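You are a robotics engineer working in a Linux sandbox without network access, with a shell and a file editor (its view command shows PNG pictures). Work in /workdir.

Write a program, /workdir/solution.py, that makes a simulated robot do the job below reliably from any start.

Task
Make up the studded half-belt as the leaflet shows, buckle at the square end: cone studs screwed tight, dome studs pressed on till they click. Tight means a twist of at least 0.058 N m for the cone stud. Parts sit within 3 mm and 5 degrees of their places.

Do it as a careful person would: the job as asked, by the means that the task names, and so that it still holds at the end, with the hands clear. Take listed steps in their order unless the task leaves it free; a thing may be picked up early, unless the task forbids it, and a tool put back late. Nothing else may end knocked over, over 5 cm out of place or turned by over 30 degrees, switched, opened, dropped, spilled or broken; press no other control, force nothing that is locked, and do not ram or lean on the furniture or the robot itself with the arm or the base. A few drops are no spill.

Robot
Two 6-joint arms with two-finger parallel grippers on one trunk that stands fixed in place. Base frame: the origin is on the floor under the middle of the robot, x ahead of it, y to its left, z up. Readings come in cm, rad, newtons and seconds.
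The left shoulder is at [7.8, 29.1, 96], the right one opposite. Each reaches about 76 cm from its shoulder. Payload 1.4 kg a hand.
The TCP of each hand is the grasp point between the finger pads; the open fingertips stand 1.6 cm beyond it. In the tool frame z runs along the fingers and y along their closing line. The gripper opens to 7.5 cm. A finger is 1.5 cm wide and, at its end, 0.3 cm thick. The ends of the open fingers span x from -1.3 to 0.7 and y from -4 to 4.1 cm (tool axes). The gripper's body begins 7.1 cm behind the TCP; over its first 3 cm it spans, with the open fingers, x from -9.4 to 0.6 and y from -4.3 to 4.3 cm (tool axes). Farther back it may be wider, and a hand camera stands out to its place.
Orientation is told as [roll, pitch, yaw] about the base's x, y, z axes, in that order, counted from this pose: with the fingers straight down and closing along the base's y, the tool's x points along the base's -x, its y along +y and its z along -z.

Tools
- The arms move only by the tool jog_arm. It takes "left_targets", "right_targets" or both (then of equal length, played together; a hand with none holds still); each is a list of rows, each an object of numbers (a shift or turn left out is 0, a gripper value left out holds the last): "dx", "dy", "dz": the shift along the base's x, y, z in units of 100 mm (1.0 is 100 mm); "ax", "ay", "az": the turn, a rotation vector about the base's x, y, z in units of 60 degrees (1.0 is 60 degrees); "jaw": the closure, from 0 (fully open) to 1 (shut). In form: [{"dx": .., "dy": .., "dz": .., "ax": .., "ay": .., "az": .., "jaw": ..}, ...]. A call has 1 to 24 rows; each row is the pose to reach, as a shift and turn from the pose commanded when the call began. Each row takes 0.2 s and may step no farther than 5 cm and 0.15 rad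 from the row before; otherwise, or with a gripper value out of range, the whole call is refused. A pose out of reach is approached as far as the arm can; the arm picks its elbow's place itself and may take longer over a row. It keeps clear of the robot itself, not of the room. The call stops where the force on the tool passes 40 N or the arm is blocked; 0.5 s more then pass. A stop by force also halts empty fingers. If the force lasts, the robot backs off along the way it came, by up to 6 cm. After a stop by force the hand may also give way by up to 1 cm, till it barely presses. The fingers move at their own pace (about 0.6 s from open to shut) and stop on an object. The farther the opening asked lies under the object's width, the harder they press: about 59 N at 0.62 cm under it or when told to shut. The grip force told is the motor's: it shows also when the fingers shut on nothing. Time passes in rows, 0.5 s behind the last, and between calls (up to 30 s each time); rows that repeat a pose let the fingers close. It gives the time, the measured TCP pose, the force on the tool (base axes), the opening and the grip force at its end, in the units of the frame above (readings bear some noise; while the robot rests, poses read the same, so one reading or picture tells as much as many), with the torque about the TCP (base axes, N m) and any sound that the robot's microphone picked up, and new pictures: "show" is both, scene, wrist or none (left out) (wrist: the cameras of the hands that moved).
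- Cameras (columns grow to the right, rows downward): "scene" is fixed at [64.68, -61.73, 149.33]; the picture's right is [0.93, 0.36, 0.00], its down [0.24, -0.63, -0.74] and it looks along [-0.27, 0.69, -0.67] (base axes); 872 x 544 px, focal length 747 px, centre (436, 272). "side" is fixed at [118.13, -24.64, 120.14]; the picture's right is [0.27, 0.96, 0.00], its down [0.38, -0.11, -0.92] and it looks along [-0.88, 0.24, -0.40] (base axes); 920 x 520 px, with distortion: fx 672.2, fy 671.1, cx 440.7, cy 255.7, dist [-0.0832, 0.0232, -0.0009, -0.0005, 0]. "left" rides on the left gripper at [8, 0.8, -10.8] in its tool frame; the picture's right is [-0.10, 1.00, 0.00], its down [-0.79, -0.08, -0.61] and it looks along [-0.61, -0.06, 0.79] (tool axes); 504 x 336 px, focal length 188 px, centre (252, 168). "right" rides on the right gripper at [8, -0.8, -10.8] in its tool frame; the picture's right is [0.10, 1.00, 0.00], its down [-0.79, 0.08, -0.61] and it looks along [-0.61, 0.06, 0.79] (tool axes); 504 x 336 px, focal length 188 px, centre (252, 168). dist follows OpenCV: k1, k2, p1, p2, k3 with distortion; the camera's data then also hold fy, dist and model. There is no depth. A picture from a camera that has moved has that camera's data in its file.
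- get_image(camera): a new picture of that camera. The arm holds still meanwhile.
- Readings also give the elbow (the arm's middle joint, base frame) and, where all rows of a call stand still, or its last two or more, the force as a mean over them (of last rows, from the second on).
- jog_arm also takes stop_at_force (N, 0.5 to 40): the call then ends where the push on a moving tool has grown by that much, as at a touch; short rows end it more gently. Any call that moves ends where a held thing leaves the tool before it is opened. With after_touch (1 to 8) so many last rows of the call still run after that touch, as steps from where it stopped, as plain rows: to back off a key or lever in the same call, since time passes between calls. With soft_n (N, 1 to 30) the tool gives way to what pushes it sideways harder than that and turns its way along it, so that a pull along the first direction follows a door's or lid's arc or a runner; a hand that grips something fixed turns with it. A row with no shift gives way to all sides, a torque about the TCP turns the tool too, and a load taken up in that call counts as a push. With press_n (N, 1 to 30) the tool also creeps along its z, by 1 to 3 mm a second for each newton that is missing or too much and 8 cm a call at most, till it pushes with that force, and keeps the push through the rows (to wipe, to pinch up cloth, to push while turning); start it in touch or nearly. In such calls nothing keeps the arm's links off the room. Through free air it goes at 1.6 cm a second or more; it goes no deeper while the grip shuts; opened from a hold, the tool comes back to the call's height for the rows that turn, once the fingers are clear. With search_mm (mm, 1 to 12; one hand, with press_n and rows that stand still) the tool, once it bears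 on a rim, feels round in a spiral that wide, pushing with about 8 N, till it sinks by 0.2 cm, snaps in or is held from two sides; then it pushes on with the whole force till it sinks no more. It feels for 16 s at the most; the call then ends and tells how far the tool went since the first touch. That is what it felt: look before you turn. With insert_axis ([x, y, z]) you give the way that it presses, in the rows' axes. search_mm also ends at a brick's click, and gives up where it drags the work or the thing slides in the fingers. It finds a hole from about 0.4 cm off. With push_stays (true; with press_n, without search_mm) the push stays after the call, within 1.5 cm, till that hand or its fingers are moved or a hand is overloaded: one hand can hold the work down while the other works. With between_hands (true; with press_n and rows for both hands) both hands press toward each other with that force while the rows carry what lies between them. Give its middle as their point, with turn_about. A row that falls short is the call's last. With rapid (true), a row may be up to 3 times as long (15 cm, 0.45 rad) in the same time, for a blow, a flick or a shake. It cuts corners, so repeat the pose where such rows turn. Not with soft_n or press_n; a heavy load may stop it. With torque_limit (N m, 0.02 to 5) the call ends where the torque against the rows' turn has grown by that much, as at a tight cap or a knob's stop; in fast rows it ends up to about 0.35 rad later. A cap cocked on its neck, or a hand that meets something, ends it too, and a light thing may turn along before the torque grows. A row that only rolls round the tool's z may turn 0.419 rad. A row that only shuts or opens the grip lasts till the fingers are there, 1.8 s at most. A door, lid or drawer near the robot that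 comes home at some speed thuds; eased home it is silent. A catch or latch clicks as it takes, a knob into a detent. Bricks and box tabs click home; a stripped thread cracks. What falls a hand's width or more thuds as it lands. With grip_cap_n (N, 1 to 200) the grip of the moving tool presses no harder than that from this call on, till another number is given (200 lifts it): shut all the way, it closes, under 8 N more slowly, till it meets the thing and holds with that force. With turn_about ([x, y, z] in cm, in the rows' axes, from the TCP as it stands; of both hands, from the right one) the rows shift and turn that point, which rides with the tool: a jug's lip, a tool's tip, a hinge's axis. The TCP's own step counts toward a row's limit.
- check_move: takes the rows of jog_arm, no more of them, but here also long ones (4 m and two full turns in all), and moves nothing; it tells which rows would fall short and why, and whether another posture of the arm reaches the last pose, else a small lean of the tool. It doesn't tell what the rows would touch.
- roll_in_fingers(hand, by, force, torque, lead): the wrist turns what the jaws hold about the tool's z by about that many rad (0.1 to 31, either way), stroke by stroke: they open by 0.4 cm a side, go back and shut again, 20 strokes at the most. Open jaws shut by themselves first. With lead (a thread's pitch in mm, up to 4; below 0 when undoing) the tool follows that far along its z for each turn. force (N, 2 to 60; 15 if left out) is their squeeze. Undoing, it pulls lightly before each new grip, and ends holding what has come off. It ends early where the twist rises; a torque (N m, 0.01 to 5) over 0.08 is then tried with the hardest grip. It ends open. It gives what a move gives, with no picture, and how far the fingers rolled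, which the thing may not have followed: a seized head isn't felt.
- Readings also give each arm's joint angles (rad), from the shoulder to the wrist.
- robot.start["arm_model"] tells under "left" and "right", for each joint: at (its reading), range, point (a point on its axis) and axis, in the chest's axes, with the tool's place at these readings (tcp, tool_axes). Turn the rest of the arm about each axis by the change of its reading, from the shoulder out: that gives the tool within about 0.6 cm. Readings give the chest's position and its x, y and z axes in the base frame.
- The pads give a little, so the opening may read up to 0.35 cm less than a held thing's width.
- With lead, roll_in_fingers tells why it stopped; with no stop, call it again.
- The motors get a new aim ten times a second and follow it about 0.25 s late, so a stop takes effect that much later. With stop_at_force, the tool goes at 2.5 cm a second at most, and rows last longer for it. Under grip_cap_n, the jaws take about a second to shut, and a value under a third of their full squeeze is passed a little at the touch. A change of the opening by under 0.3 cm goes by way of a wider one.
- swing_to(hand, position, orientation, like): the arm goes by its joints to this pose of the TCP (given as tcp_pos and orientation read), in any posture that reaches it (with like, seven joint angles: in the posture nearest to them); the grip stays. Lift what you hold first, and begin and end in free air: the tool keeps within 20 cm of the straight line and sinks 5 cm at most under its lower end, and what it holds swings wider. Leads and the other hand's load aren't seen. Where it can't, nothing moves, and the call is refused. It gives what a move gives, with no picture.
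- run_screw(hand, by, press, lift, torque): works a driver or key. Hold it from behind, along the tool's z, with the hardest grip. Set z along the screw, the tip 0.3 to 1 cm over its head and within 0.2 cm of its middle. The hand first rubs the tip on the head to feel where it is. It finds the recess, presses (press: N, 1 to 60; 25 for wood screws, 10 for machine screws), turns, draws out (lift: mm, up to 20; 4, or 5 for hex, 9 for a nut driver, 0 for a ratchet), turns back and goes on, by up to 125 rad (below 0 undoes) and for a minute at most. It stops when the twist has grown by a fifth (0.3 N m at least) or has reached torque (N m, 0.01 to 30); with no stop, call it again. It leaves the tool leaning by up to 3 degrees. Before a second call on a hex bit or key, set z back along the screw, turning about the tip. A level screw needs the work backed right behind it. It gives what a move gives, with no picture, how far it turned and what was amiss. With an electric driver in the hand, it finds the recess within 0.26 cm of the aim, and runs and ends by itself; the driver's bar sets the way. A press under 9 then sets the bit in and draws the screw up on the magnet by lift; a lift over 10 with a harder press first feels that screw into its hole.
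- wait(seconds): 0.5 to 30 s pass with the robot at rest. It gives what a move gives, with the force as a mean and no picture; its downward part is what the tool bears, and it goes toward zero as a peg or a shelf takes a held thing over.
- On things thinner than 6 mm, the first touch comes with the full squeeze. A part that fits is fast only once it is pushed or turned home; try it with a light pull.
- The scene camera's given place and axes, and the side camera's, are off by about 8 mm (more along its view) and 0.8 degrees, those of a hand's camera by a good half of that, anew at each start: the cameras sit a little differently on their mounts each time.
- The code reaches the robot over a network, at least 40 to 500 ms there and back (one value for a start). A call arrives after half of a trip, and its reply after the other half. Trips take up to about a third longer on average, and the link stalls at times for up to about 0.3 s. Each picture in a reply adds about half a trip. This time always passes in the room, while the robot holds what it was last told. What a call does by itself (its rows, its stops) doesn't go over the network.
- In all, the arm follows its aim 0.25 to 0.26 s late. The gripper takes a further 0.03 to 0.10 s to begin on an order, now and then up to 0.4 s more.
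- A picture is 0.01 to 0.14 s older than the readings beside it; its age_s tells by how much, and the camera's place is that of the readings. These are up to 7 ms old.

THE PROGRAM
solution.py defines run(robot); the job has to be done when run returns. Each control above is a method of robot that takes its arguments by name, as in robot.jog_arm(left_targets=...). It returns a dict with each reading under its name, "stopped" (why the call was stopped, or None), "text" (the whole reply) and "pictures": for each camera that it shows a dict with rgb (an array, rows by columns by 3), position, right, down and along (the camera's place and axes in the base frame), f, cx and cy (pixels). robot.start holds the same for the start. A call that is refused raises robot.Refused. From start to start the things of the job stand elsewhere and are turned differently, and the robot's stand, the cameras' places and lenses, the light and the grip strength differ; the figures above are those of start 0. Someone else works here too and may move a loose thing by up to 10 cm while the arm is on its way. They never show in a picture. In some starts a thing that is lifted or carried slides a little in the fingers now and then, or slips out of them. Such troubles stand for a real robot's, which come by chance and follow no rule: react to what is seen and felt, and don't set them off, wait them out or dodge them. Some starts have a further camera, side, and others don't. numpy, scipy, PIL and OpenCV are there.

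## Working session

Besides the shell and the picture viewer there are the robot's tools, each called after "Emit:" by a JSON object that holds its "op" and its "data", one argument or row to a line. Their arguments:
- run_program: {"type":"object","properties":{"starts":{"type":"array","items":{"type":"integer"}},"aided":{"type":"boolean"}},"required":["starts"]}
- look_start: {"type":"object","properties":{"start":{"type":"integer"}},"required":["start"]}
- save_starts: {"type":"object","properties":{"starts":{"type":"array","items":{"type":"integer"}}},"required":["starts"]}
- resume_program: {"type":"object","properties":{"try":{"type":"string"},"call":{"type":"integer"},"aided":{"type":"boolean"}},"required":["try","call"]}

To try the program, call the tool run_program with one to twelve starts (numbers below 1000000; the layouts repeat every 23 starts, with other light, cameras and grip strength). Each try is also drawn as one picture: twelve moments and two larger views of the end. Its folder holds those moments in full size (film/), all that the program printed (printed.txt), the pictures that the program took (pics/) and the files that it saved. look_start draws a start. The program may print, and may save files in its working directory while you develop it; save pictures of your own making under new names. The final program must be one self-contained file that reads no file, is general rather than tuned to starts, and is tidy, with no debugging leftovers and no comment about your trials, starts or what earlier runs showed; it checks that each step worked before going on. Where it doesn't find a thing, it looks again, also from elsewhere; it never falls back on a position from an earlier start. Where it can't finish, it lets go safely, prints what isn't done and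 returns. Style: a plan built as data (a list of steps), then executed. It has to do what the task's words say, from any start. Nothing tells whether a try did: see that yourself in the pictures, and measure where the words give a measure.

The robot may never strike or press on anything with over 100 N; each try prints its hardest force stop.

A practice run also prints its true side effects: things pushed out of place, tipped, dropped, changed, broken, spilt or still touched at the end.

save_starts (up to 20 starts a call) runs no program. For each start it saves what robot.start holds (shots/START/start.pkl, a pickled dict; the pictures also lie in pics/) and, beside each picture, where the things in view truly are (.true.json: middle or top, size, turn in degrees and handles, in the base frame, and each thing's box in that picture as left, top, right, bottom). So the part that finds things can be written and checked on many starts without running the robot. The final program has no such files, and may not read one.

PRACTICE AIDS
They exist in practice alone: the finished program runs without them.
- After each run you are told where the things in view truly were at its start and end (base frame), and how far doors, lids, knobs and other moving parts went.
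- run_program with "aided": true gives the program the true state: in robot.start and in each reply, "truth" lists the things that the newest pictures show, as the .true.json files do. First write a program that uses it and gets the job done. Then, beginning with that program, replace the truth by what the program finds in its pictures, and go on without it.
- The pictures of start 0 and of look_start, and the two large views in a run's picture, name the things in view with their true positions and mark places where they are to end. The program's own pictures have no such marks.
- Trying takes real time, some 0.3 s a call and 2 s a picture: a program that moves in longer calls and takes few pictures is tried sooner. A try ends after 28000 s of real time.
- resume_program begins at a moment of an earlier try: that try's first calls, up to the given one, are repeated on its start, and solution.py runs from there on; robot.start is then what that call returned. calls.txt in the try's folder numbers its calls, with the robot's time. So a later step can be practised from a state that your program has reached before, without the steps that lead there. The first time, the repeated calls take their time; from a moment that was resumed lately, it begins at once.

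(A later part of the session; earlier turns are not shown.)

```bash
cd /workdir/src && cat vis.py
```

```text
from shapes import *

# ---------------------------------------------------------------- measuring poses in pictures


def sample(image, uv, mode=cv2.INTER_LINEAR):
    grid = np.clip(uv, -1e4, 1e4).reshape(len(uv), -1, 2).astype(np.float32)
    return cv2.remap(image, grid, None, mode, borderMode=cv2.BORDER_REPLICATE).reshape(uv.shape[:-1] + image.shape[2:])


class View(Pose):
    """A picture, the pose of its camera and the things that may show in it."""

    def __init__(self, picture, pose, things=()):
        super().__init__(pose.p, pose.R)
        self.things = list(things)
        self.f, self.centre = picture["f"], np.array([picture["cx"], picture["cy"]]) - 0.5
        self.rgb = np.asarray(picture["rgb"], np.float32)
        red, green, blue = cv2.split(np.log(cv2.GaussianBlur(self.rgb, (0, 0), 0.6) + 6))
        self.colour = cv2.merge([red - green, green - blue, 0.4 * green])
        glare = np.clip((green - 5.25) / 0.15, 0, 1) * np.clip(3 - np.abs(red - green - 0.07) / 0.05, 0, 1)
        self.gilded = self.colour + glare[..., None] * ((USUAL_GREY + GILT).astype(np.float32) - self.colour)
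        self.size = np.array(self.rgb.shape[1::-1])
        self.hidden = np.zeros(self.rgb.shape[:2], np.uint8)

    def project(self, points):
        c = self.local(points)
        return c[..., :2] / np.maximum(c[..., 2:], 0.01) * self.f + self.centre

    def rays(self, uv):
        xy = (np.asarray(uv, float) - self.centre) / self.f
        return np.concatenate([xy, np.ones_like(xy[..., :1])], -1) @ self.R.T

    def shows(self, uv):
        ij = np.clip(np.rint(uv), 0, self.size - 1).astype(int)
        return ((uv > 3) & (uv < self.size - 4)).all(-1) & (self.hidden[ij[..., 1], ij[..., 0]] == 0)

    def flow(self, points):
        """Pixels that each point moves for each cm that it moves in the room (n x 2 x 3)."""
        c = self.local(points)[:, :, None]
        return (self.R.T[:2] - c[:, :2] / c[:, 2:] * self.R[:, 2]) * self.f / c[:, 2:]

    def cast(self, uv):
        """Depth, colour and number of the first thing on the ray through each pixel."""
        depth, colour, owner = np.full(len(uv), np.inf), np.tile(BENCH, (len(uv), 1)), np.full(len(uv), -1)
        rays, (u, v) = self.rays(uv), uv.T.copy()
        for number, thing in enumerate(self.things):
            eye = thing.local(self.p)
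            for solid in thing.shape.solids:
                box = self.project(thing.at(solid.corners))
                (u0, v0), (u1, v1) = box.min(0), box.max(0)
                rows = np.flatnonzero((u > u0) & (u < u1) & (v > v0) & (v < v1))
                if len(rows):
                    rate = solid.planes[:, :3] @ (rays[rows] @ thing.R).T + 1e-12
                    meet = -(solid.planes[:, :3] @ eye + solid.planes[:, 3])[:, None] / rate
                    entry = np.where(rate < 0, meet, -np.inf)
                    near = entry.max(0)
                    hit = (near < np.where(rate > 0, meet, np.inf).min(0)) & (near > 0) & (near < depth[rows])
                    rows = rows[hit]
                    depth[rows], colour[rows], owner[rows] = near[hit], solid.colours[entry[:, hit].argmax(0)], number
        return depth, colour, owner


def edge_points(view, thing):
    """Rows of point, stride and kind along a thing's edges as the view sees them, in the thing's own frame."""
    eye, runs = thing.local(view.p), list(thing.shape.lines)
    for points, strides, thick in thing.shape.plates:
        facing = np.cross(strides, eye - points)[:, 2] < 0
        runs += [(points, strides, OUTLINE), (points[facing] - thick * UP, strides[facing], OUTLINE)]
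    for points in thing.shape.rounds:
        uv = view.project(thing.at(points))
        if np.abs(uv - view.centre).max() < view.size[0]:
            hull = cv2.convexHull(uv.astype(np.float32), clockwise=True, returnPoints=False)[:, 0]
            runs.append((*trace(points[hull], 0.1), OUTLINE))
    return np.vstack([np.zeros((0, 7))] + [np.c_[p, s, np.full(len(p), kind)] for p, s, kind in runs if not thing.covered])


class Edges:
    """The points on the edges of some things that a view should show. What lies behind the vague ones is not known."""

    def __init__(self, view, things, spacing=2.0):
        rows = [edge_points(view, thing) for thing in things]
        self.view = view
        self.owner = np.concatenate([np.full(len(r), view.things.index(t)) for r, t in zip(rows, things)])
        self.own, self.kind = np.vstack(rows)[:, :3], np.vstack(rows)[:, 6]
        self.uv = view.project(self.points())
        stride = view.project(np.vstack([t.at(r[:, :3] + 0.1 * r[:, 3:6]) for r, t in zip(rows, things)])) - self.uv
        self.stride = 10 * norm(stride) + 1e-9
        self.normal = 10 * np.c_[-stride[:, 1], stride[:, 0]] / self.stride[:, None]
        self.keep(view.shows(self.uv) & (np.arange(len(self.uv)) * 0.618 % 1 < self.stride / spacing))
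        offsets = np.array([-2.4, -1.0, 1.0, 2.4])[:, None, None]
        depth, colour, owner = (a.reshape(4, len(self.uv), *a.shape[1:])
                                for a in view.cast((self.uv + offsets * self.normal).reshape(-1, 2)))
        self.contrast = (0.4 * (colour[0] - colour[3]) + 0.6 * (colour[1] - colour[2]))
        self.clean = (norm(colour[0] - colour[1]) < 0.01) & (norm(colour[2] - colour[3]) < 0.01)
        rays = view.rays(self.uv)
        ground = view.p + rays * view.p[2] / np.maximum(-rays[:, 2:], 1e-3)
        self.vague = (owner[2] < 0) & (np.clip(ground, *WORK_AREA) != ground).any(1)
        distance = view.local(self.points())[:, 2]
        in_front = (depth[2] > 0.95 * distance) | (owner[2] == self.owner)
        outline = in_front & (norm(colour[1] - colour[2]) > 0.15) & (norm(self.contrast) > 0.15)
        inside = (owner == self.owner).all(0) & (depth[1] + depth[2] > 2 * distance - 0.4)
        self.keep((owner[1] == self.owner) & np.where(self.kind == OUTLINE, outline, inside))

    def keep(self, rows):
        vars(self).update({name: value[rows] for name, value in vars(self).items() if name != "view"})

    def colours(self, uv):
        """The picture's colours at pixels near each point (... x n x 2); on a washer, glare counts as its gilding."""
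        gilt = np.array([thing.kind == "rosette washer" for thing in self.view.things])[self.owner]
        colours = sample(self.view.colour, uv)
        if gilt.any():
            colours[:, gilt] = sample(self.view.gilded, uv[:, gilt])
        return colours

    def points(self):
        points = self.own.copy()
        for number in np.unique(self.owner):
            points[self.owner == number] = self.view.things[number].at(self.own[self.owner == number])
        return points

    def flow(self, unknowns):
        """Pixels that each point moves for a unit step of each unknown (n x 2 x unknowns)."""
        points, parts = self.points(), []
        flow = self.view.flow(points)
        for unknown in unknowns:
            family = unknown.pose.family()
            moves = np.array([(t in family) - (self.view in family) for t in self.view.things])[self.owner]
            part, rows = np.zeros((len(points), 2, len(unknown.x))), moves != 0
            lever = np.cross((points[rows] - unknown.pose.p)[:, None], flow[rows])
            part[rows] = np.concatenate([flow[rows], lever], 2) @ unknown.basis * moves[rows, None, None]
            parts.append(part)
        return np.concatenate(parts, 2)

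    def search(self, reach):
        """Finds, within reach pixels across each edge, the picture's edge that looks most like it."""
        self.found, self.weight = self.uv, np.zeros(len(self.uv))
        if not len(self.uv):
            return self
        steps, kind = np.arange(-reach - 2, reach + 2.1, 0.5), self.kind[:, None]
        width = np.select([self.kind == OUTLINE, self.kind == RIM], [0.9, 0.4], np.clip(self.stride, 1, 6))
        along = np.c_[self.normal[:, 1], -self.normal[:, 0]] * width[:, None]
        across = self.uv[:, None] + steps[:, None] * self.normal[:, None]
        rgb = sum(sample(self.view.rgb, across + a * along[:, None], cv2.INTER_CUBIC) for a in np.linspace(-1, 1, 5)) / 5
        grey, slope = rgb.mean(2), rgb[:, 4:-2] - rgb[:, 2:-4] + 0.5 * (rgb[:, 5:-1] - rgb[:, 1:-5])
        ridge = grey[:, 3:-3] - (grey[:, :-6] + grey[:, 6:]) / 2
        strength = np.select([kind == DARK_LINE, kind == LIGHT_LINE, kind == RIM],
                             [-2 * ridge, ridge, slope.mean(2)], norm(slope) / np.sqrt(3))
        colour = self.colours(across.swapaxes(0, 1)).swapaxes(0, 1)
        change = colour[:, :-6] - colour[:, 6:]
        agreed = (change * self.contrast[:, None]).sum(2) / (norm(self.contrast)[:, None] + 1e-9)
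        alike = np.clip(2.5 * agreed / (norm(change) + 1e-9) - 0.5, 0, 1) * np.clip(
            4 * agreed / (norm(self.contrast)[:, None] + 0.1) - 0.5, 0, 1)
        alike[(self.kind != OUTLINE) | self.vague] = 1
        a, b, c = strength[:, :-2], strength[:, 1:-1], strength[:, 2:]
        quality = (b >= a) * (b > c) * np.clip(b / 7 - 1, 0, 1) * alike[:, 1:-1]
        shift = steps[4:-4] + 0.25 * np.clip((c - a) / np.maximum(2 * b - a - c, 1e-6), -1, 1)
        best = np.arange(len(b)), np.argmax(quality * np.sqrt(np.abs(b)) * (1 - 0.5 * (steps[4:-4] / reach) ** 2), 1)
        self.found, self.weight = self.uv + shift[best][:, None] * self.normal, quality[best]
        return self

    def miss(self):
        return ((self.found - self.view.project(self.points())) * self.normal).sum(1)


class Unknown:
    """A pose that a fit may change, within what its covariance allows."""

    def __init__(self, pose, cov):
        values, vectors = np.linalg.eigh(cov)
        self.pose = pose
        self.basis = vectors[:, values > 1e-10] * np.sqrt(values[values > 1e-10])
        self.x, self.cov = np.zeros(self.basis.shape[1]), cov

    def step(self, change):
        self.x = self.x + change
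        shift, turn = (self.basis @ change).reshape(2, 3)
        self.pose.move_to(Pose(self.pose.p + shift, rot(turn) @ self.pose.R))


def align(views, things, unknown, seed=0):
    """Brings one unknown pose to within a pixel or two, by a narrowing random search on colour contrasts."""
    if not things:
        return
    random, root = np.random.default_rng(seed), 1.3 * np.eye(len(unknown.x))
    for level in range(5):
        sets = [e for e in (Edges(v, [t for t in things if t in v.things], 1.0) for v in views) if len(e.uv) > 5]
        for e in sets:
            e.keep((e.kind == OUTLINE) | (e.kind == RIM))
            J = np.einsum("ni,nik->nk", e.normal, e.flow([unknown])) @ root
            worth = np.sqrt((J @ np.linalg.inv(J.T @ J + 10 * np.eye(len(root))) * J).sum(1) + 1e-9) ** 1.5
            e.keep(random.choice(len(J), min(3 * len(J), 400), p=worth / worth.sum()) if len(J) else [])
        sets = [(e, e.flow([unknown])) for e in sets if len(e.uv) > 5]
        widths = [norm(np.einsum("ni,nik->nk", e.normal, flow) @ root) for e, flow in sets]
        if not sets or np.percentile(np.concatenate(widths), 90) < 0.9:
            return
        probes = []
        for (e, flow), width in zip(sets, widths):
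            offset = (1.2 + np.minimum(width, 25) * random.uniform(0, 1, (2, len(width)))) * [[-1], [1]]
            offset[:, e.kind == RIM] = [[-1.2], [1.5]]
            uv = e.uv + offset[..., None] * e.normal
            wanted = np.subtract(*e.view.cast(uv.reshape(-1, 2))[1].reshape(2, -1, 3))
            wanted[e.kind == RIM] = BLACK
            probes.append((e, uv, flow, wanted.astype(np.float32)))
        mean = 0.0
        for _ in range(3):
            tries = mean + random.standard_normal((300, len(root))) @ root.T
            score = -0.5 * norm(tries + unknown.x) ** 2
            for e, uv, flow, wanted in probes:
                moved = np.moveaxis(flow @ tries.T, 2, 0)
                change = e.colours(uv[0] + moved) - e.colours(uv[1] + moved)
                size = np.maximum(norm(change), 0.7 * norm(wanted) + 0.05) * np.maximum(norm(wanted), 0.5)
                score += 150 * (np.einsum("tnc,nc->tn", change, wanted) / size).mean(1)
            best = tries[np.argsort(-score)[:24]]
            mean = best[:12].mean(0)
            root = np.linalg.cholesky(0.85 * np.cov(best.T).reshape(len(root), -1) + 0.15 * root @ root.T)
        unknown.step(mean)


def refine(views, things, unknowns, stages=((3.0, 1.0), (2.0, 0.5), (1.5, 0.35))):
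    """Moves the unknown poses till the things' edges lie on the pictures'; notes how well each thing matches."""
    sizes = np.cumsum([0] + [len(u.x) for u in unknowns])
    for reach, width in stages:
        sets = [Edges(v, [t for t in things if t in v.things]).search(reach) for v in views]
        J = np.vstack([np.einsum("ni,nik->nk", e.normal, e.flow(unknowns)) for e in sets])
        trust = np.concatenate([e.weight * np.where(e.clean & ~e.vague, 1, 0.3) for e in sets])
        for widen in (3, 2, 1, 1, 1):
            miss = np.concatenate([e.miss() for e in sets])
            weight = trust / (1 + (miss / (widen * width)) ** 2) ** 2 / (2 * width) ** 2
            cov = np.linalg.inv(J.T @ (J * weight[:, None]) + np.eye(sizes[-1]))
            change = cov @ (J.T @ (weight * miss) - np.concatenate([u.x for u in unknowns]))
            for unknown, a, b in zip(unknowns, sizes, sizes[1:]):
                unknown.step(change[a:b])
                unknown.cov = unknown.basis @ cov[a:b, a:b] @ unknown.basis.T
    hits = [(e.weight > 0.3) & (np.abs(e.miss()) < 1.0) for e in sets]
    for thing in things:
        mine = np.concatenate([hit[(e.owner == e.view.things.index(thing)) & (~e.vague | (e.weight > 0.3))]
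                               for e, hit in zip(sets, hits) if thing in e.view.things])
        thing.match, thing.shown = mine.sum() / max(len(mine), 10), len(mine)


def matching(things):
    """The share of some things' edge points that the last fit found in its pictures."""
    return sum(thing.match * thing.shown for thing in things) / max(sum(thing.shown for thing in things), 1)


def locate(view, things, unknown, tries):
    """Fits an unknown pose, anew if the things match poorly; keeps the best fit and gives how well it matches."""
    start, fits = unknown.pose.shifted(), []
    for seed in range(tries):
        unknown.pose.move_to(start)
        unknown.x = np.zeros_like(unknown.x)
        align([view], things, unknown, seed)
        refine([view], things, [unknown])
        fits.append((matching(things), unknown.pose.shifted(), unknown.x))
        if fits[-1][0] > 0.65:
            break
    match, pose, unknown.x = max(fits, key=lambda fit: fit[0])
    unknown.pose.move_to(pose)
    return match


def track(view, thing, cov, least=0.45):
    """Fits a thing near where it is thought to be; leaves it there if the picture does not bear the fit out."""
    before = thing.shifted()
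    if not (found := locate(view, thing.family(), Unknown(thing, cov), 2) >= least):
        thing.move_to(before)
    return found
```

```bash
cd /workdir/src && cat survey.py arm.py
```

```text
from vis import *

# ---------------------------------------------------------------- finding things

SHEENS = {GILT: [(0.1, 0.5, 0.35), (0.26, 1.0, 0.07), (0.04, 0.15, 0.4)],
          BRASS: [(0.08, 1.1, -0.13), (0.05, 0.4, 0.2)], PEWTER: [(-0.11, 0.05, 0.0), (-0.02, 0.01, 0.33)]}
RESTS = {"buckle tab": ("tab rest", -1.64), "ring tab": ("tab rest", -1.16),
         "filler strip": ("filler rest", 0.0), "face strap": ("face rest", 0.0)}
KIT = {"buckle tab": 1, "ring tab": 1, "filler strip": 1, "face strap": 1, "rosette washer": 2, "dome stud": 3, "cone stud": 4}


def likeness(seen, colour, shadow=0.05):
    off = seen - colour
    off[..., 2] -= np.clip(off[..., 2], -shadow, 0)
    return np.exp(-0.5 * ((off / (0.1 + 0.2 * np.abs(colour))) ** 2).sum(-1))


def candidates(view, kind, foot, count):
    """Scored poses at a height where the picture has the colour and outline of such a thing, the likeliest first."""
    body, is_round = SHAPES[kind].solids[0], kind in ROUND
    top = body.corners[:, 2].max() * (0.5 if is_round else 1)
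    cell = 0.25 if is_round else 0.5
    marks = np.arange(-42, 42, cell)
    grid = np.stack(np.meshgrid(marks, marks, [foot + top]), -1)[:, :, 0]
    uv = view.project(grid)
    seen, shown = sample(view.colour, uv), view.shows(uv)
    expected = view.cast(uv.reshape(-1, 2))[1].reshape(seen.shape) if view.things else np.zeros_like(seen)
    on_mat = shown & (norm(expected) == 0)
    seen = seen - (np.median(seen[on_mat], 0) if view.things and on_mat.sum() > 200 else USUAL_GREY)
    explained = (likeness(seen, expected, 0.3) * shown).astype(np.float32)
    fit = np.max([likeness(seen, shade) for shade in [body.colour] + SHEENS.get(body.colour, [])], 0) * shown
    fit = (fit / (fit + explained + 0.1)).astype(np.float32)
    half, found = int((norm(body.corners[:, :2]).max() + 1.2) / cell), []
    for yaw in [0.0] if is_round else np.arange(0, np.pi, 2 / half):
        mask = np.zeros((2 * half + 1, 2 * half + 1), np.uint8)
        corners = (body.corners @ rot(yaw * UP).T)[:, :2] / cell + half
        cv2.fillConvexPoly(mask, cv2.convexHull(np.rint(corners * 16).astype(np.int32)), 1, shift=4)
        border = np.abs(cv2.distanceTransform(1 - mask, cv2.DIST_L2, 3) * cell - 0.7) < 0.4
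        score = cv2.filter2D(fit, -1, mask / mask.sum()) * np.sqrt(np.abs(cv2.filter2D(explained, -1, border / border.sum())))
        for _ in range(count if is_round else 2):
            i, j = np.unravel_index(score.argmax(), score.shape)
            found.append((score[i, j], Pose(grid[i, j] - top * UP, rot(yaw * UP))))
            cv2.circle(score, (int(j), int(i)), half - 2, 0, -1)
    poses = []
    for score, pose in sorted(found, key=lambda f: -f[0]):
        if score > 0.2 and all(norm(pose.p - other.p) > (1.2 if is_round else 3) for _, other in poses):
            poses.append((score, pose))
    return poses[:count]


def metal_shown(view, kind, pose):
    """The share of a tab's buckle or ring that shows as bright grey metal."""
    wire = trace(np.c_[WIRES[kind], np.full(len(WIRES[kind]), 0.4)], 0.3, closed=False)[0]
    leather = np.median(sample(view.colour, view.project(pose.at(circle(1.0, 0.6, 12)))), 0)
    seen = sample(view.colour, view.project(pose.at(wire)))
    return np.mean((norm(seen[:, :2] - USUAL_GREY[:2]) < 0.17) & (seen[:, 2] > leather[2] + 0.05))


def support(thing, others):
    """The height of the highest of some other things under a thing."""
    body = thing.at(thing.shape.solids[0].corners) * [1, 1, 0]
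    under = np.vstack([body.mean(0) + share * (body - body.mean(0)) for share in np.linspace(0.1, 0.9, 7)])
    heights = np.arange(0.03, 3, 0.1)
    points = under + heights[:, None, None] * UP
    return max([0.0] + [height + 0.05 for other in others + thing.riders if other is not thing and other.distance(thing.p) < 13
                        for height in heights[(other.distance(points) < 0).any(1)]])


def find(view, kind, feet, count=1):
    """Up to count things of a kind that the view shows besides those known, standing at one of some heights."""
    known, found = list(view.things), []
    ends = (0, np.pi) if kind in WIRES else (0,)
    for foot in feet:
        for (score, pose), end in itertools.product(candidates(view, kind, foot, count + 2), ends):
            thing = Thing(kind, pose.turned(end * UP, pose.p))
            if kind in RESTS and foot == REST_TOP and support(thing, known) == 0:
                thing.riders = [Thing(RESTS[kind][0], thing @ Pose([RESTS[kind][1], 0, -REST_TOP]))]
            view.things = known + thing.family()
            unknown = Unknown(thing, spread((0.2, 0.2, 0), 0) if kind in ROUND else spread((0.7, 0.7, 0), (0, 0, 6)))
            align([view], [thing], unknown)
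            refine([view], [thing], [unknown])
            view.things, thing.cov = known, unknown.cov
            if kind in WIRES:
                metal = {other: metal_shown(view, other, thing) for other in WIRES}
                score = metal[kind] if metal[kind] == max(0.5, *metal.values()) else 0
            if score and thing.match > 0.45:
                found.append((score + thing.match - min(abs(support(thing, known) - foot), 0.3), thing))
    things = []
    for _, thing in sorted(found, key=lambda f: -f[0]):
        if all(norm(thing.p - other.p) > 1.2 for other in things):
            things.append(thing)
    return things[:count]


def camera_pose(picture):
    u, _, vt = np.linalg.svd(np.c_[picture["right"], picture["down"], picture["along"]])
    return Pose(picture["position"], u @ vt)


def find_mat(picture):
    """The camera's pose in the work frame, which lies on the bench under the mat, with x toward the strap's round end."""
    for height in (74, 70, 78, 66, 82, 86):
        view, found = View(picture, camera_pose(picture).shifted([-50, 0, -height])), []
        for (_, pose), end in itertools.product(candidates(view, "backing strap", 0, 2), (0, np.pi)):
            pose = pose.turned(end * UP, pose.at([-0.5, 0, 0]))
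            mat, strap = Thing("mat", pose), Thing("backing strap", pose)
            view.things, mat.riders = [mat, strap], [strap]
            both = Unknown(mat, spread(0.5, (0.8, 0.8, 1.5)) + spread((0, 0, 3), 0, view.R))
            align([view], view.things, both)
            refine([view], view.things, [both])
            if min(mat.match, strap.match) > 0.55:
                found.append((mat.match + strap.match, mat.inverse() @ view))
        if found:
            return max(found, key=lambda f: f[0])[1]
    return None


def find_washers(view):
    """The two washers and the bar that they lie on."""
    known, best = list(view.things), (1.6, [])
    for (_, a), (_, b) in itertools.combinations(candidates(view, "rosette washer", REST_TOP, 5), 2):
        if 2.6 < norm(a.p - b.p) < 8:
            rest = Thing("washer rest", Pose((a.p + b.p) / 2 - REST_TOP * UP, rot(bearing(a.p - b.p) * UP)))
            group = [Thing("rosette washer", a), Thing("rosette washer", b), rest]
            view.things = known + group
            unknowns = [Unknown(t, spread((0.5, 0.5, 0), (0, 0, 4 * (t is rest)))) for t in group]
            for unknown in unknowns[::-1]:
                align([view], [unknown.pose], unknown)
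            refine([view], group, unknowns)
            best = max(best, (sum(t.match for t in group), group), key=lambda f: f[0])
    view.things = known
    return best[1]


def find_kit(view, astray):
    """Adds to the view the missing parts and the rests under them. Kinds that have gone astray may lie on anything."""
    for kind, count in KIT.items():
        missing, found = count - sum(thing.kind == kind for thing in view.things), []
        if missing == 2 and kind == "rosette washer" and all(thing.kind != "washer rest" for thing in view.things):
            found = find_washers(view)
        if missing and not found and (kind in astray or kind != "rosette washer"):
            feet = (0, MAT_TOP, BACKING_TOP, REST_TOP, FACE_TOP, 2.5) if kind in astray else [REST_TOP * (kind in RESTS)]
            found = find(view, kind, feet, missing)
        for thing in found:
            for member in thing.family():
                member.cov = flat(0.15, 1, member)
            view.things, thing.riders = view.things + thing.family(), []
from survey import *

# ---------------------------------------------------------------- an arm

FULL_OPENING, FINGERTIP = 7.5, 1.65
LINK_MASSES = np.array([1.5, 1.0, 0.47, 0.4, 0.6])
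JOINT_STIFFNESS = np.repeat([40000.0, 5000.0], 3)  # N cm / rad
# Spreads of what is learned about an arm: joint offsets, sag per N m, the root's pose and a local remainder
ERROR_SPREADS = np.repeat([0.04, 0.04, 0.003, 0.02, 2.5, 0.03, 0.12, 0.005], 3)


class Trouble(Exception):
    """A step did not work, and maybe track of a thing was lost."""

    def __init__(self, what, lost=None):
        super().__init__(what)
        self.lost = lost


def hand_things(pose, opening, mount):
    fingers = [Thing(kind, pose @ Pose([0, side * opening / 2, 0])) for kind, side in (("first finger", -1), ("second finger", 1))]
    return [Thing("hand", pose), Thing("camera", pose @ mount)] + fingers


class Arm:
    """One arm. Its poses are true poses in the work frame; its readings' errors are learned from pictures."""

    def __init__(self, robot, name):
        self.robot, self.name, self.side = robot, name, 1 if name == "left" else -1
        self.base, self.held, self.lead, self.last_seen = Pose(), None, np.zeros(6), np.zeros(6)
        self.errors, self.errors_cov, self.clicked = np.zeros(24), np.diag(ERROR_SPREADS ** 2), False
        self.mount = self.read_pose(robot.start).inverse() @ camera_pose(robot.start["pictures"][name])
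        self.tool, self.camera, *self.fingers = hand_things(Pose(), FULL_OPENING, self.mount)
        self.tool.riders = [self.camera] + self.fingers
        self.take(robot.start)
        self.command = self.joints
        for swing in (0.45, 1.0, 1.55):
            self.home = np.array([-swing, 0, 1.8, 1.35, np.pi / 2, 0])
            seen = camera_pose(robot.start["pictures"]["scene"]).local(forward_kinematics(self.side, self.home)[1][2:])
            if seen[:, 2].min() > 75 or (norm(seen[:, :2]) > 0.3 * seen[:, 2] + 10).all():
                break

    def read_pose(self, reply):
        return Pose(reply[self.name + "_tcp_pos"], Rotation.from_euler("xyz", reply[self.name + "_orientation"]).as_matrix() @ DOWN)

    def take(self, reply):
        self.reply, self.opening = reply, reply[self.name + "_grip_width"]
        self.push, self.twist = reply[self.name + "_wrist_force"][2], reply[self.name + "_torque"][2]
        self.joints = inverse_kinematics(self.side, self.read_pose(reply))[0]
        self.tool.move_to(self.model(self.joints)[0])
        for finger, side in zip(self.fingers, (-1, 1)):
            finger.move_to(self.tool @ Pose([0, side * self.opening / 2, 0]))

    def error_terms(self, q):
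        """How each joint's error depends on the learned values, the true base, and the local remainder's weight."""
        pose, points, axes = forward_kinematics(self.side, q)
        centres = np.vstack([(points[1:4] + points[2:5]) / 2, points[5] + np.outer([3.5, 8.0], pose.R[:, 2])])
        moments = np.cross(centres - points[:, None], -0.0981 * UP) * LINK_MASSES[:, None]
        load = np.triu(np.einsum("jlk,jk->jl", moments, axes), -1).sum(1)
        base = self.base.turned(self.errors[15:18], self.base.at(arm_root(self.side))).shifted(self.errors[12:15])
        return np.hstack([np.eye(6), np.diag(load)]), base, np.exp(-norm(q - self.last_seen))

    def model(self, q):
        """The true tool pose at some joint readings, and its derivative by the learned values."""
        terms, base, nearness = self.error_terms(q)
        pose, points, axes = forward_kinematics(self.side, q + terms @ self.errors[:12])
        pose, points, axes = base @ pose, base.at(points), axes @ base.R.T
        by_joints = np.hstack([np.cross(axes, pose.p - points), axes]).T
        by_base = np.eye(6)
        by_base[:3, 3:] = np.cross(np.eye(3), pose.p - points[0]).T
        pose = pose.turned(nearness * self.errors[21:], pose.p).shifted(nearness * self.errors[18:21])
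        return pose, np.hstack([by_joints @ terms, by_base, nearness * np.eye(6)])

    def solve(self, pose):
        """The joint readings that bring the tool to a true pose, and how many cm inside its reach that is."""
        q = inverse_kinematics(self.side, self.base.inverse() @ pose)[0]
        for _ in range(2):
            terms, base, nearness = self.error_terms(q)
            aim = pose.turned(-nearness * self.errors[21:], pose.p).shifted(-nearness * self.errors[18:21])
            q, slack = inverse_kinematics(self.side, base.inverse() @ aim)
            q = q - terms @ self.errors[:12]
        room = np.minimum(q - JOINT_RANGE[:, 0], JOINT_RANGE[:, 1] - q).min()
        return q, min(slack, 6.4 * max(q[2] - FOREARM_BEND, 0) ** 2, 10 * room)

    def doubt(self):
        """Moves the local remainder to the present posture; gives the covariance of the tool's pose there."""
        fade = np.r_[np.ones(18), np.full(6, self.error_terms(self.joints)[2])]
        self.errors, self.last_seen = self.errors * fade, self.joints
        fade[18:] *= 0.9
        self.errors_cov = self.errors_cov * np.outer(fade, fade) + np.diag((1 - fade ** 2) * ERROR_SPREADS ** 2)
        J = self.model(self.joints)[1]
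        return J @ self.errors_cov @ J.T + spread(0.12, 0.4)

    def learn(self, cov):
        """Takes in that the tool has been seen at its present pose, with this covariance."""
        before = self.errors
        for _ in range(3):
            pose, J = self.model(self.joints)
            gain = self.errors_cov @ J.T @ np.linalg.inv(J @ self.errors_cov @ J.T + 3 * cov + spread(0.02, 0.08))
            self.errors = before + gain @ (self.tool - pose + J @ (self.errors - before))
        self.errors_cov = self.errors_cov - gain @ J @ self.errors_cov
        self.errors[18:] += self.tool - self.model(self.joints)[0]

    def jog(self, path, opening=None, **options):
        """Commands the joints along a path; tells whether a torque limit stopped it."""
        steps, pace = [self.command], 2.3 if options.get("rapid") else 1
        for q in np.clip(path, *JOINT_RANGE.T):
            marks = [forward_kinematics(self.side, mark)[0] for mark in np.linspace(steps[-1], q, 5)]
            strides = norm(np.reshape([b - a for a, b in zip(marks, marks[1:])], (4, 2, 3)))
            rows = max((4 * strides / [3.8, 0.125]).max(), np.abs(q - steps[-1]).max() / 0.14)
            steps += list(np.linspace(steps[-1], q, int(rows / pace) + 2)[1:])
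        show = options.pop("show", "none")
        for first in range(0, len(steps) - 1, 24):
            part = np.array(steps[first:first + 25])
            start, *poses = (forward_kinematics(self.side, q)[0] for q in part)
            rows = [dict(zip(("dx", "dy", "dz", "ax", "ay", "az"),
                             np.r_[(pose.p - start.p) / 10, rotvec(pose.R @ start.R.T) / (60 * DEG)].tolist())) for pose in poses]
            if opening is not None:
                rows[0]["jaw"] = float(np.clip(1 - opening / FULL_OPENING, 0, 1))
            reply = self.robot.jog_arm(**{self.name + "_targets": rows}, **options,
                                       show=show if first + 25 >= len(steps) else "none")
            self.take(reply)
            self.command = self.joints if reply["stopped"] else part[-1]
            self.clicked |= bool(re.search("heard:.*(snap|click)", reply["text"]))
            if self.held and (self.opening < 0.15 or "left the tool" in reply["text"]):
                raise Trouble(f"the {self.held.kind} slipped out of the fingers", self.release())
            if reply["stopped"] and "torque" not in reply["stopped"]:
                raise Trouble(reply["stopped"])
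            if reply["stopped"]:
                return True
        return False

    def hold(self, thing, carry):
        self.held, self.carry = thing, carry
        self.tool.riders.append(thing)

    def release(self):
        thing, self.held = self.held, None
        self.tool.riders.remove(thing)
        return thing

    def placing(self, pose):
        """The tool pose that gives the held part a pose."""
        return pose @ self.held.inverse() @ self.tool

    def lowest(self, pose, parts=()):
        """How high the lowest point of some parts, or of the whole hand and its load, would be at a tool pose."""
        return min((pose @ self.tool.inverse()).at(thing.corners)[:, 2].min() for thing in parts or self.tool.family())

    def along(self, poses, opening=None, **options):
        """Moves through poses that are meant relative to where the tool now is."""
        lag = self.command - self.solve(self.tool)[0]
        return self.jog([self.solve(pose)[0] + lag for pose in poses], opening, **options)

    def slide(self, shift, step=1.0, opening=None, **options):
        count = int(norm(shift) / step) + 1
        return self.along([self.tool.shifted(shift * (i + 1) / count) for i in range(count)], opening, **options)

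    def set_jaws(self, opening, force=200, **options):
        return self.jog([self.command], opening, grip_cap_n=force, **options)

    def pressing(self, poses, force, **options):
        """Moves through poses while the fingertips press straight down with about a force, which they must already do."""
        path = [self.solve(pose)[0] for pose in [self.tool] + poses]
        path = [q + force * self.give(q) for q in path]
        return self.jog(path[1:] + (self.command - path[0]), **options)

    def give(self, q):
        """How far the command must lead each joint for the fingertips to press straight down with 1 N."""
        pose, points, axes = forward_kinematics(self.side, q)
        return np.cross(pose.at(FINGERTIP * UP) - points, axes)[:, 2] / JOINT_STIFFNESS

    def press(self, force):
        """Changes the downward push by about so many newtons."""
        self.jog([self.command + share * force * self.give(self.joints) for share in (0.5, 1)])

    def sweep(self, poses, lag, opening, **options):
        """Sets the jaws and moves through poses. lag keeps the command's lead at the end for the next such move."""
        now = self.command - self.solve(self.tool)[0]
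        shares = np.sqrt(np.linspace(0, 1, len(poses) + 1)[1:])
        path = [self.solve(pose)[0] + now + share * (lag - now) for pose, share in zip(poses, shares)]
        self.jog([self.command] + path, opening, **options)
        lag += 0.6 * (self.command - self.joints - lag)

    def approach(self, goal, before=(), opening=None, **options):
        """Comes down to a pose slowly and always in the same way, so that friction and backlash repeat themselves."""
        path = [self.solve(goal.shifted(height * UP))[0] + self.lead - [aside, 0, 0, 0, 0, 0]
                for height, aside in zip(np.linspace(1, 0, 6), (0.009, 0.005, 0.002, 0, 0, 0))]
        self.jog([*before, *path], opening, **options)
        change = self.command - self.joints - self.lead
        self.lead = self.lead + change * (0.6 if norm(self.tool.p - goal.p) < 0.15 else 1)

    def settle(self, goal, within):
        """Repeats the approach till the readings have the fingertips at a pose."""
        for attempt in range(4):
            self.approach(goal)
            if norm((goal.at(FINGERTIP * UP) - self.tool.at(FINGERTIP * UP)) / within) < 1 + 0.2 * attempt:
                break

    def lower(self, goal, step=0.3, press=0.55):
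        """Goes on down to a pose in short steps; gives up where the command is press cm ahead of the tool."""
        aim = height = self.tool.p[2] - goal.p[2]
        while height > 0.08 and height - aim < press:
            aims = aim - np.clip(height, 0.15, step) * np.array([0.5, 1])
            self.jog([self.solve(goal.shifted(a * UP))[0] + self.lead for a in aims])
            aim, height = aims[-1], self.tool.p[2] - goal.p[2]
        return height - aim

    def ease_off(self):
        """Rises till the hand hardly presses any more."""
        for _ in range(4):
            if self.push > 2.5:
                self.slide(self.push / 20 * UP)

    def travel(self, goal, opening=None, clear=4.8, **options):
        """Goes to a pose, keeping the hand and its load so high above the bench on the way."""
        ends = [self.solve(pose)[0] for pose in (self.tool, goal)]
        poses = [self.model(q)[0] for q in np.linspace(*ends, int(np.abs(ends[1] - ends[0]).max() / 0.12) + 2)]
        lifts = [max(0, clear - self.lowest(pose)) for pose in poses]
        lifts[-1] = max(lifts[-1], 1.5)
        path = [self.solve(pose.shifted(lift * UP))[0] for pose, lift in zip(poses, lifts)]
        self.command, self.lead = self.command - self.lead, np.zeros(6)
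        self.approach(goal, path[:1] + path, opening, **options)

    def park(self):
        """Draws the arm back to its own side, out of the other's way and the scene camera's."""
        start, home = (forward_kinematics(self.side, q)[0] for q in (self.command, self.home))
        if norm(start.p - home.p) > 3:
            lifted = start.shifted(np.clip(home.p[2] - 12 - start.p[2], 0, 6) * UP)
            self.jog([inverse_kinematics(self.side, lifted)[0], self.home])

    @property
    def root(self):
        return self.base.at(arm_root(self.side))

    def heading(self, point):
        return bearing(point - self.root)
```

```bash
cd /workdir/src && cat cell.py grasp.py
```

```text
from arm import *

# ---------------------------------------------------------------- the bench and what is on it


class Bench:
    """Keeps track of the arms and of all things by the cameras."""

    def __init__(self, robot):
        self.robot, self.arms = robot, [Arm(robot, "left"), Arm(robot, "right")]
        self.mat, self.strap = Thing("mat"), Thing("backing strap")
        self.things, self.scene = [self.mat, self.strap], None
        self.strap.cov = flat(0.3, 1, self.strap)

    def in_sight(self):
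        return self.things + [thing for arm in self.arms for thing in [arm.tool] + arm.fingers]

    def standing(self):
        return [thing for thing in self.things if all(thing is not arm.held for arm in self.arms)]

    def picture(self, camera):
        return self.robot.get_image(camera=camera)["pictures"][camera]

    def bare(self, points):
        """Whether the scene camera shows nothing but the bench's top at some points."""
        seen = sample(self.scene.colour, self.scene.project(points))[:, :2] - USUAL_GREY[:2]
        return np.mean(norm(seen - BENCH[:2]) < 0.25) > 0.9 and (np.clip(points, *WORK_AREA) == points).all()

    def loose(self, kind):
        return [thing for thing in self.things if thing.kind == kind and thing not in self.strap.riders]

    def make_way(self, working=None):
        for arm in self.arms:
            if arm is not working:
                arm.park()

    def survey(self, astray=()):
        """Looks over the bench with the scene camera; forgets what is no longer where it was and finds what is missing."""
        self.make_way()
        picture = self.picture("scene")
        pose = self.scene or find_mat(picture)
        if pose is None:
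            raise Trouble("the mat is not to be seen")
        if self.scene is None:
            base = pose @ camera_pose(picture).inverse()
            for arm in self.arms:
                arm.base = Pose(base.inverse().p, rot(-base.yaw * UP)).inverse()
                arm.take(arm.reply)
        self.scene = view = View(picture, pose, self.things)
        for thing in [self.strap] + [thing for thing in self.things[2:] if thing not in self.strap.riders]:
            if not any(track(view, thing, flat(*reach, thing)) for reach in ((0.05, 0.3), (0.7, 4), (2.5, 12))):
                self.forget(thing)
        find_kit(view, astray)
        self.things = view.things

    def forget(self, thing):
        if thing in self.things[2:]:
            self.things.remove(thing)
            self.strap.riders = [rider for rider in self.strap.riders if rider is not thing]

    def calibrate(self, arm):
        """Learns where the arm's camera sits and how far off its readings are, from a few looks at the mat."""
        shots, heading, distance = [], arm.heading(self.mat.p), norm(arm.root[:2])
        short = max(10, distance - 39)
        for height, swing, pitch, roll, opening in ((19, 0, -5, 0, 7.5), (15, 35, -12, 10, 4.5), (15, -35, 0, -10, 2.5)):
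            axes = tool_axes(heading + swing * DEG, (pitch + 1.2 * short) * DEG, roll * DEG)
            arm.travel(Pose(rot(heading * UP) @ [-short, 0, height], axes), opening, 13, show="wrist")
            shots.append(arm.reply)
        hands = [hand_things(Pose(), reply[arm.name + "_grip_width"], arm.mount) for reply in shots]
        views = [View(reply["pictures"][arm.name], arm.mount, hand[2:]) for reply, hand in zip(shots, hands)]
        fingers, arm.mount.riders = [finger for view in views for finger in view.things], views
        mount = Unknown(arm.mount, spread((0.3, 0.3, 0.5), 0.45, arm.mount.R))
        align(views, fingers, mount)
        refine(views, fingers, [mount])
        arm.mount.riders = []
        arm.camera.move_to(arm.tool @ arm.mount)
        for reply in shots:
            arm.take(reply)
            self.look(arm)

    def measure_load(self, arm, view):
        """Measures how the held part sits. A small part shows badly, so it has slid only if that fits clearly better."""
        thing, least = arm.held, 0.55
        if thing.kind in ROUND:
            refine([view], [thing], [Unknown(thing, spread(0.015, 0.3))], ((1.5, 0.5),))
            least = max(least, thing.match + 0.15)
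        for wide in (1, 4):
            cov = spread(np.array([0.2, 0.04, 0.2]) * wide, np.array([1.5, 2, 1.5]) * wide, arm.tool.R)
            if least > 0.95 or track(view, thing, cov, least) or least > 0.7:
                break

    def look(self, arm):
        """Measures the hand, its load and the things around in a picture of the hand's camera."""
        picture = arm.reply.get("pictures", {}).get(arm.name) or self.picture(arm.name)
        view, standing = View(picture, arm.camera, self.in_sight()), self.standing()
        view.hidden[int(view.centre[1] + 0.27 * view.f):] = 1
        arm.camera.riders = [view]
        hand = Unknown(arm.tool, 2 * arm.doubt())
        loose = [Unknown(thing, thing.cov) for thing in standing if thing.cov.any()]
        unsure = [u for u in loose if np.trace(u.cov[:3, :3]) > 0.25 ** 2]
        sure = [thing for thing in standing if all(thing not in u.pose.family() for u in unsure)]
        if arm.held:
            self.measure_load(arm, view)
        locate(view, sure, hand, 10 if np.trace(hand.cov) > 1 else 3)
        for unknown in unsure:
            align([view], unknown.pose.family(), unknown)
        refine([view], standing, [hand] + loose)
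        arm.camera.riders = []
        located = matching(standing) > 0.45
        for unknown in loose:
            if located and matching(unknown.pose.family()) > 0.4 and unknown.pose not in self.strap.riders:
                unknown.pose.cov = unknown.cov + flat(0.02, 0.1, unknown.pose)
            else:
                unknown.step(-unknown.x)
        if not located:
            arm.take(arm.reply)
            raise Trouble("the hand's camera does not show what it should")
        arm.learn(hand.cov)
        return view

    def expect(self, arm, thing, shift=0.0, turn=0.0):
        """Looks for a thing that may have slid by about so many cm and turned by so many degrees."""
        thing = self.strap if thing in self.strap.riders else thing
        thing.cov = thing.cov + flat(shift, turn, thing)
        view = self.look(arm)
        if matching(thing.family()) < 0.42 and sum(member.shown for member in thing.family()) > 8 * len(thing.family()):
            raise Trouble(f"the {thing.kind} is not where it should be", thing)
        return view

    def hooked(self, arm, seat):
        """Whether the backing strap has come up with the held part."""
        lying, cov = self.strap.shifted(), self.strap.cov
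        self.strap.cov = spread((0.2, 0.2, 0.3), (3, 2, 1))
        try:
            self.look(arm)
            return self.strap.at(seat.p)[2] > seat.p[2] + 0.2
        finally:
            self.strap.move_to(lying)
            self.strap.cov = cov

    def choose(self, kind, near):
        """The nearest loose part of a kind. If none is known, the hands' cameras search the bench."""
        for arm, x, y in itertools.product(self.arms, (-16, 16), (-12, 10)):
            spot = Pose([x, y, 16], tool_axes(arm.heading([x, y, 0]), 10 * DEG))
            spot = spot.shifted(spot.R[:, 0] * [1, 1, 0] * max(4, norm((spot.p - arm.root)[:2]) - 48))
            if not self.loose(kind) and arm.solve(spot)[1] > 1:
                self.make_way(arm)
                arm.travel(spot, FULL_OPENING, show="wrist")
                view = self.look(arm)
                known = len(view.things)
                find_kit(view, [kind])
                self.things += view.things[known:]
        if not self.loose(kind):
            raise Trouble(f"no {kind} is to be found")
        return min(self.loose(kind), key=lambda thing: norm(thing.p - near))

    def fix(self, thing, seat):
        """Notes that a part now rides on the backing strap."""
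        thing.move_to(self.strap @ seat)
        thing.cov = flat(0.03, 0.3, thing)
        for rider in self.strap.riders:
            rider.covered |= thing.kind == "face strap"
        self.strap.riders.append(thing)

    def seated(self, kind, seat):
        """The part that is on a seat's post already, if any. A stud that is seen standing there can only be on it."""
        for thing in self.things:
            off = self.strap.local(thing.p) - seat.p
            if thing.kind == kind and norm(off) < 1 and thing.tilt < 20 * DEG:
                if "stud" in kind and thing not in self.strap.riders:
                    self.fix(thing, seat.shifted(max(off[2] - 0.15, 0) * UP))
                if thing in self.strap.riders:
                    return thing
        return None

    def check_seat(self, arm, thing, seat, within=0.28):
        """Makes sure that a part lies where it belongs on the backing strap."""
        thing.move_to(self.strap @ seat)
        view = self.expect(arm, self.strap, 0.2, 1)
        found = track(view, thing, spread((0.04, 0.04, 0.25), 0 if thing.kind in ROUND else (2, 2, 0.5)))
        say('    seat', thing.kind, thing.match, thing.p - self.strap.at(seat.p), thing.tilt / DEG, 'strap', self.strap.p, self.strap.yaw / DEG, truth(self, thing))
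        if not found or norm(thing.p - self.strap.at(seat.p)) > within or thing.tilt > 4 * DEG:
            raise Trouble(f"the {thing.kind} does not sit in its place", thing)
        thing.move_to(self.strap @ seat)
from cell import *

# ---------------------------------------------------------------- choosing a hand and a grip

# Of each part: its width, the height of its sides, how far down them the fingertips may reach, and where along it
PINCH = {"buckle tab": (3.62, 0.6, (0.8, 0.53), (-1.2,)), "ring tab": (3.62, 0.6, (0.8, 0.53), (-0.7,)),
         "filler strip": (3.68, 0.6, (0.8, 0.53), (0.0, -0.8, -4.1)), "face strap": (4.0, 0.35, (0.65, 0.3), (0.0, -1.5)),
         "rosette washer": (2.55, 0.29, (0.55, 0.25), (0.0,)), "cone stud": (1.37, 0.75, (0.6,), (0.0,)),
         "dome stud": (1.53, 0.63, (0.48,), (0.0,))}
PAD_OUTLINE = trace([(0.7, 0, -1.3), (0.66, 0, FINGERTIP), (-0.49, 0, FINGERTIP), (-2.8, 0, -1.3)], 0.02)[0]
Carry = namedtuple("Carry", "cost arm grip start end")


class Grip(Pose):
    """The tool's pose in the frame of a part that lies between its fingertips, depth cm from their leading corner."""

    def __init__(self, point, width, depth, pitch, roll=0, yaw=0, cost=0.0):
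        pad = PAD_OUTLINE @ tool_axes(0, pitch * DEG).T
        tip = pad[pad[:, 2] < pad[:, 2].min() + depth]
        pinch = np.array([(tip[:, 0].min() + tip[:, 0].max()) / 2, 0, tip[:, 2].max()]) @ tool_axes(0, pitch * DEG)
        axes = tool_axes(yaw * DEG, pitch * DEG, roll * DEG)
        super().__init__(point - axes @ pinch, axes)
        self.point, self.width, self.opening = np.array(point, float), width, width + 1.2
        self.cost = cost + ((pitch - 10) / 25) ** 2 + max(0, pitch - 46) / 2


class Scoop(Grip):
    """The farthest reaching way to take the filler: the hand lies on its side, one finger under the part's edge."""

    def __init__(self, pitch, roll, yaw, along):
        self.inward = rot(yaw * DEG * UP)[:, 1] * np.sign(roll)
        self.span, self.slope = np.ptp(SHAPES["filler strip"].solids[0].corners @ self.inward), (90 - abs(roll)) * DEG
        middle = 1.1 * (np.sin(self.slope) * self.inward + np.cos(self.slope) * UP)
        point = middle - self.span / 2 * self.inward + along * np.cross(UP, self.inward)
        super().__init__(point, 0.6, 1.2, pitch, roll, yaw, 20 * self.slope ** 2 + 0.2 * self.span)
        self.opening = 2.2

    def raised(self, angle):
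        """The part's pose when its near edge is raised by an angle."""
        return Pose().turned(angle * np.cross(UP, self.inward), self.span / 2 * self.inward)


@functools.cache
def grips(kind, scoops=False):
    """The ways to hold a part, the best first."""
    width, height, depths, places = PINCH[kind]
    slants = [(0, depth, 8 * (depths[0] - depth)) for depth in depths]
    if kind not in ROUND:
        slants += [(roll, max(depths[0], 0.33 + width / 2 * abs(roll) * DEG), 1 + (roll / 8) ** 2)
                   for roll in (-18, -14, -11, -6, 6, 11, 14, 18)]
    ways = itertools.product(slants, range(-30, 51, 4), (0, 180) if kind in WIRES else (0,), places)
    found = [Grip([along, 0, height], width, depth, pitch, roll, yaw, cost + abs(along - places[0]))
             for (roll, depth, cost), pitch, yaw, along in ways]
    if scoops and kind == "filler strip":
        found += [Scoop(*way) for way in itertools.product(range(-20, 41, 10), (-60, -54, 54, 60), (0, 90), (-0.4, 0, 0.4))]
    return sorted(found, key=lambda grip: grip.cost)


def strain(arm, pose):
    """What it costs an arm to work at a pose; endless where it cannot."""
    q, spare = arm.solve(pose)
    return np.inf if spare < 0.4 else 2 * max(0, 2.5 - spare) ** 2 + 0.2 * q[5] ** 2 + 0.2 * (q[4] - np.pi / 2) ** 2


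class Site:
    """A place where a part is taken or left."""

    def __init__(self, bench, thing, pose):
        count = 24 if thing.kind in ROUND else 1 if thing.kind in WIRES else 2
        self.poses = [pose @ Pose(R=rot(2 * np.pi * i / count * UP)) for i in range(count)]
        self.near = [other for other in bench.things if other is not thing and other.distance(pose.p) < 20]
        self.skin, self.known = np.vstack([other.at(other.shape.skin()) for other in self.near + [bench.mat]]), {}

    def gap(self, parts):
        corners = np.vstack([part.corners for part in parts])
        skin = self.skin[((self.skin > corners.min(0) - 1.2) & (self.skin < corners.max(0) + 1.2)).all(1)]
        return min([part.distance(skin).min() for part in parts if len(skin)] + [corners[:, 2].min()]
                   + [thing.distance(corners).min() for thing in self.near])

    def crowding(self, arm, pose, grip):
        """What it costs that the hand comes close to the bench or to things."""
        hand, camera, *fingers = hand_things(pose, grip.width, arm.mount) + hand_things(pose, grip.opening, arm.mount)[2:]
        if (body := self.gap([hand, camera])) < 0.3 or self.gap(fingers) < 0.01:
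            return np.inf
        beside = self.gap([Thing(finger.kind, finger.shifted(0.4 * UP)) for finger in fingers])
        return 8 * max(0, 1 - body / 1.2) ** 2 + 8 * max(0, 1 - beside / 0.45) ** 2

    def stance(self, arm, grip):
        """The cost and the one among the part's alike poses at which an arm best holds it here with a grip."""
        if (arm, grip) not in self.known:
            lift = (REST_TOP - self.poses[0].p[2]) * UP * isinstance(grip, Scoop)
            tools, best = [pose.shifted(lift) @ grip for pose in self.poses], (np.inf, None)
            for cost, i in sorted((strain(arm, tool), i) for i, tool in enumerate(tools)):
                if cost < best[0] and (cost := cost + self.crowding(arm, tools[i], grip)) < best[0]:
                    best = (cost, self.poses[i])
            self.known[arm, grip] = best
        return self.known[arm, grip]


def plan_carry(bench, source, target, ways, limit=np.inf):
    """The easiest way to take a part from one site to another, if there is one that costs under a limit."""
    best = None
    for grip, arm in itertools.product(ways, bench.arms):
        if grip.cost < limit and (cost := grip.cost + source.stance(arm, grip)[0]) < limit:
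            if (cost := cost + target.stance(arm, grip)[0]) < limit:
                limit, best = cost, Carry(cost, arm, grip, source.stance(arm, grip)[1], target.stance(arm, grip)[1])
    return best


def free_spots(bench, thing, near, yaws):
    """Poses at which a part would lie on the bare bench with room around it, the nearest to a point first."""
    low, high = (pick(thing.local(thing.corners), 0) for pick in (np.min, np.max))
    outline = np.stack(np.meshgrid(*(np.linspace(low[i] - 1.0, high[i] + 1.0, int(high[i] - low[i]) + 4) for i in (0, 1)), [0.2]), -1).reshape(-1, 3)
    grid = np.array(list(itertools.product(range(-30, 31, 2), range(-26, 21, 2), [0])))
    grid = grid[bench.arms[0].base.local(grid)[:, 0] > 30]
    for point, yaw in itertools.product(grid[np.argsort(norm(grid - near))], yaws):
        spot = Pose(point, rot(yaw * UP))
        if bench.bare(spot.at(outline)) and all(other.distance(spot.at(outline)).min() > 0.2
                                                for other in bench.things if other is not thing):
            yield spot


def plan_relay(bench, thing, source, target, limit):
    """A way to take a part to a free spot from which it is easily taken on, if both cost under a limit."""
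    best, between = None, np.mean([arm.root for arm in bench.arms], 0) * 0.2
    for spot in itertools.islice(free_spots(bench, thing, between, np.arange(8) * np.pi / 4), 0, 60, 3):
        site = Site(bench, thing, spot)
        first = plan_carry(bench, source, site, grips(thing.kind, True), limit)
        onward = first and plan_carry(bench, target, site, grips(thing.kind), limit - first.cost)
        if onward:
            limit, best = first.cost + onward.cost, first
    return best


def plan_strokes(bench, thing, centre):
    """The arm, the grip and the first and last bearing for the longest easy clockwise stroke about an upright stud."""
    site, worth, best = Site(bench, thing, Pose(centre)), -np.inf, None
    for arm, pitch in itertools.product(bench.arms, range(14, 51, 4)):
        yaws = arm.heading(centre) + np.arange(80, -81, -5) * DEG
        grip = Grip([0, 0, 0.7], PINCH[thing.kind][0], 0.55, pitch)
        tools = [Pose(centre, rot(yaw * UP)) @ grip for yaw in yaws]
        easy = [strain(arm, tool) < 4 and site.crowding(arm, tool, grip) < 2 for tool in tools]
        for fine, run in itertools.groupby(zip(easy, yaws), lambda pair: pair[0]):
            run = [yaw for _, yaw in run]
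            if fine and len(run) > 4 and len(run) - 2 * grip.cost > worth:
                worth, best = len(run) - 2 * grip.cost, (arm, grip, run[0], run[-1])
    return best
```

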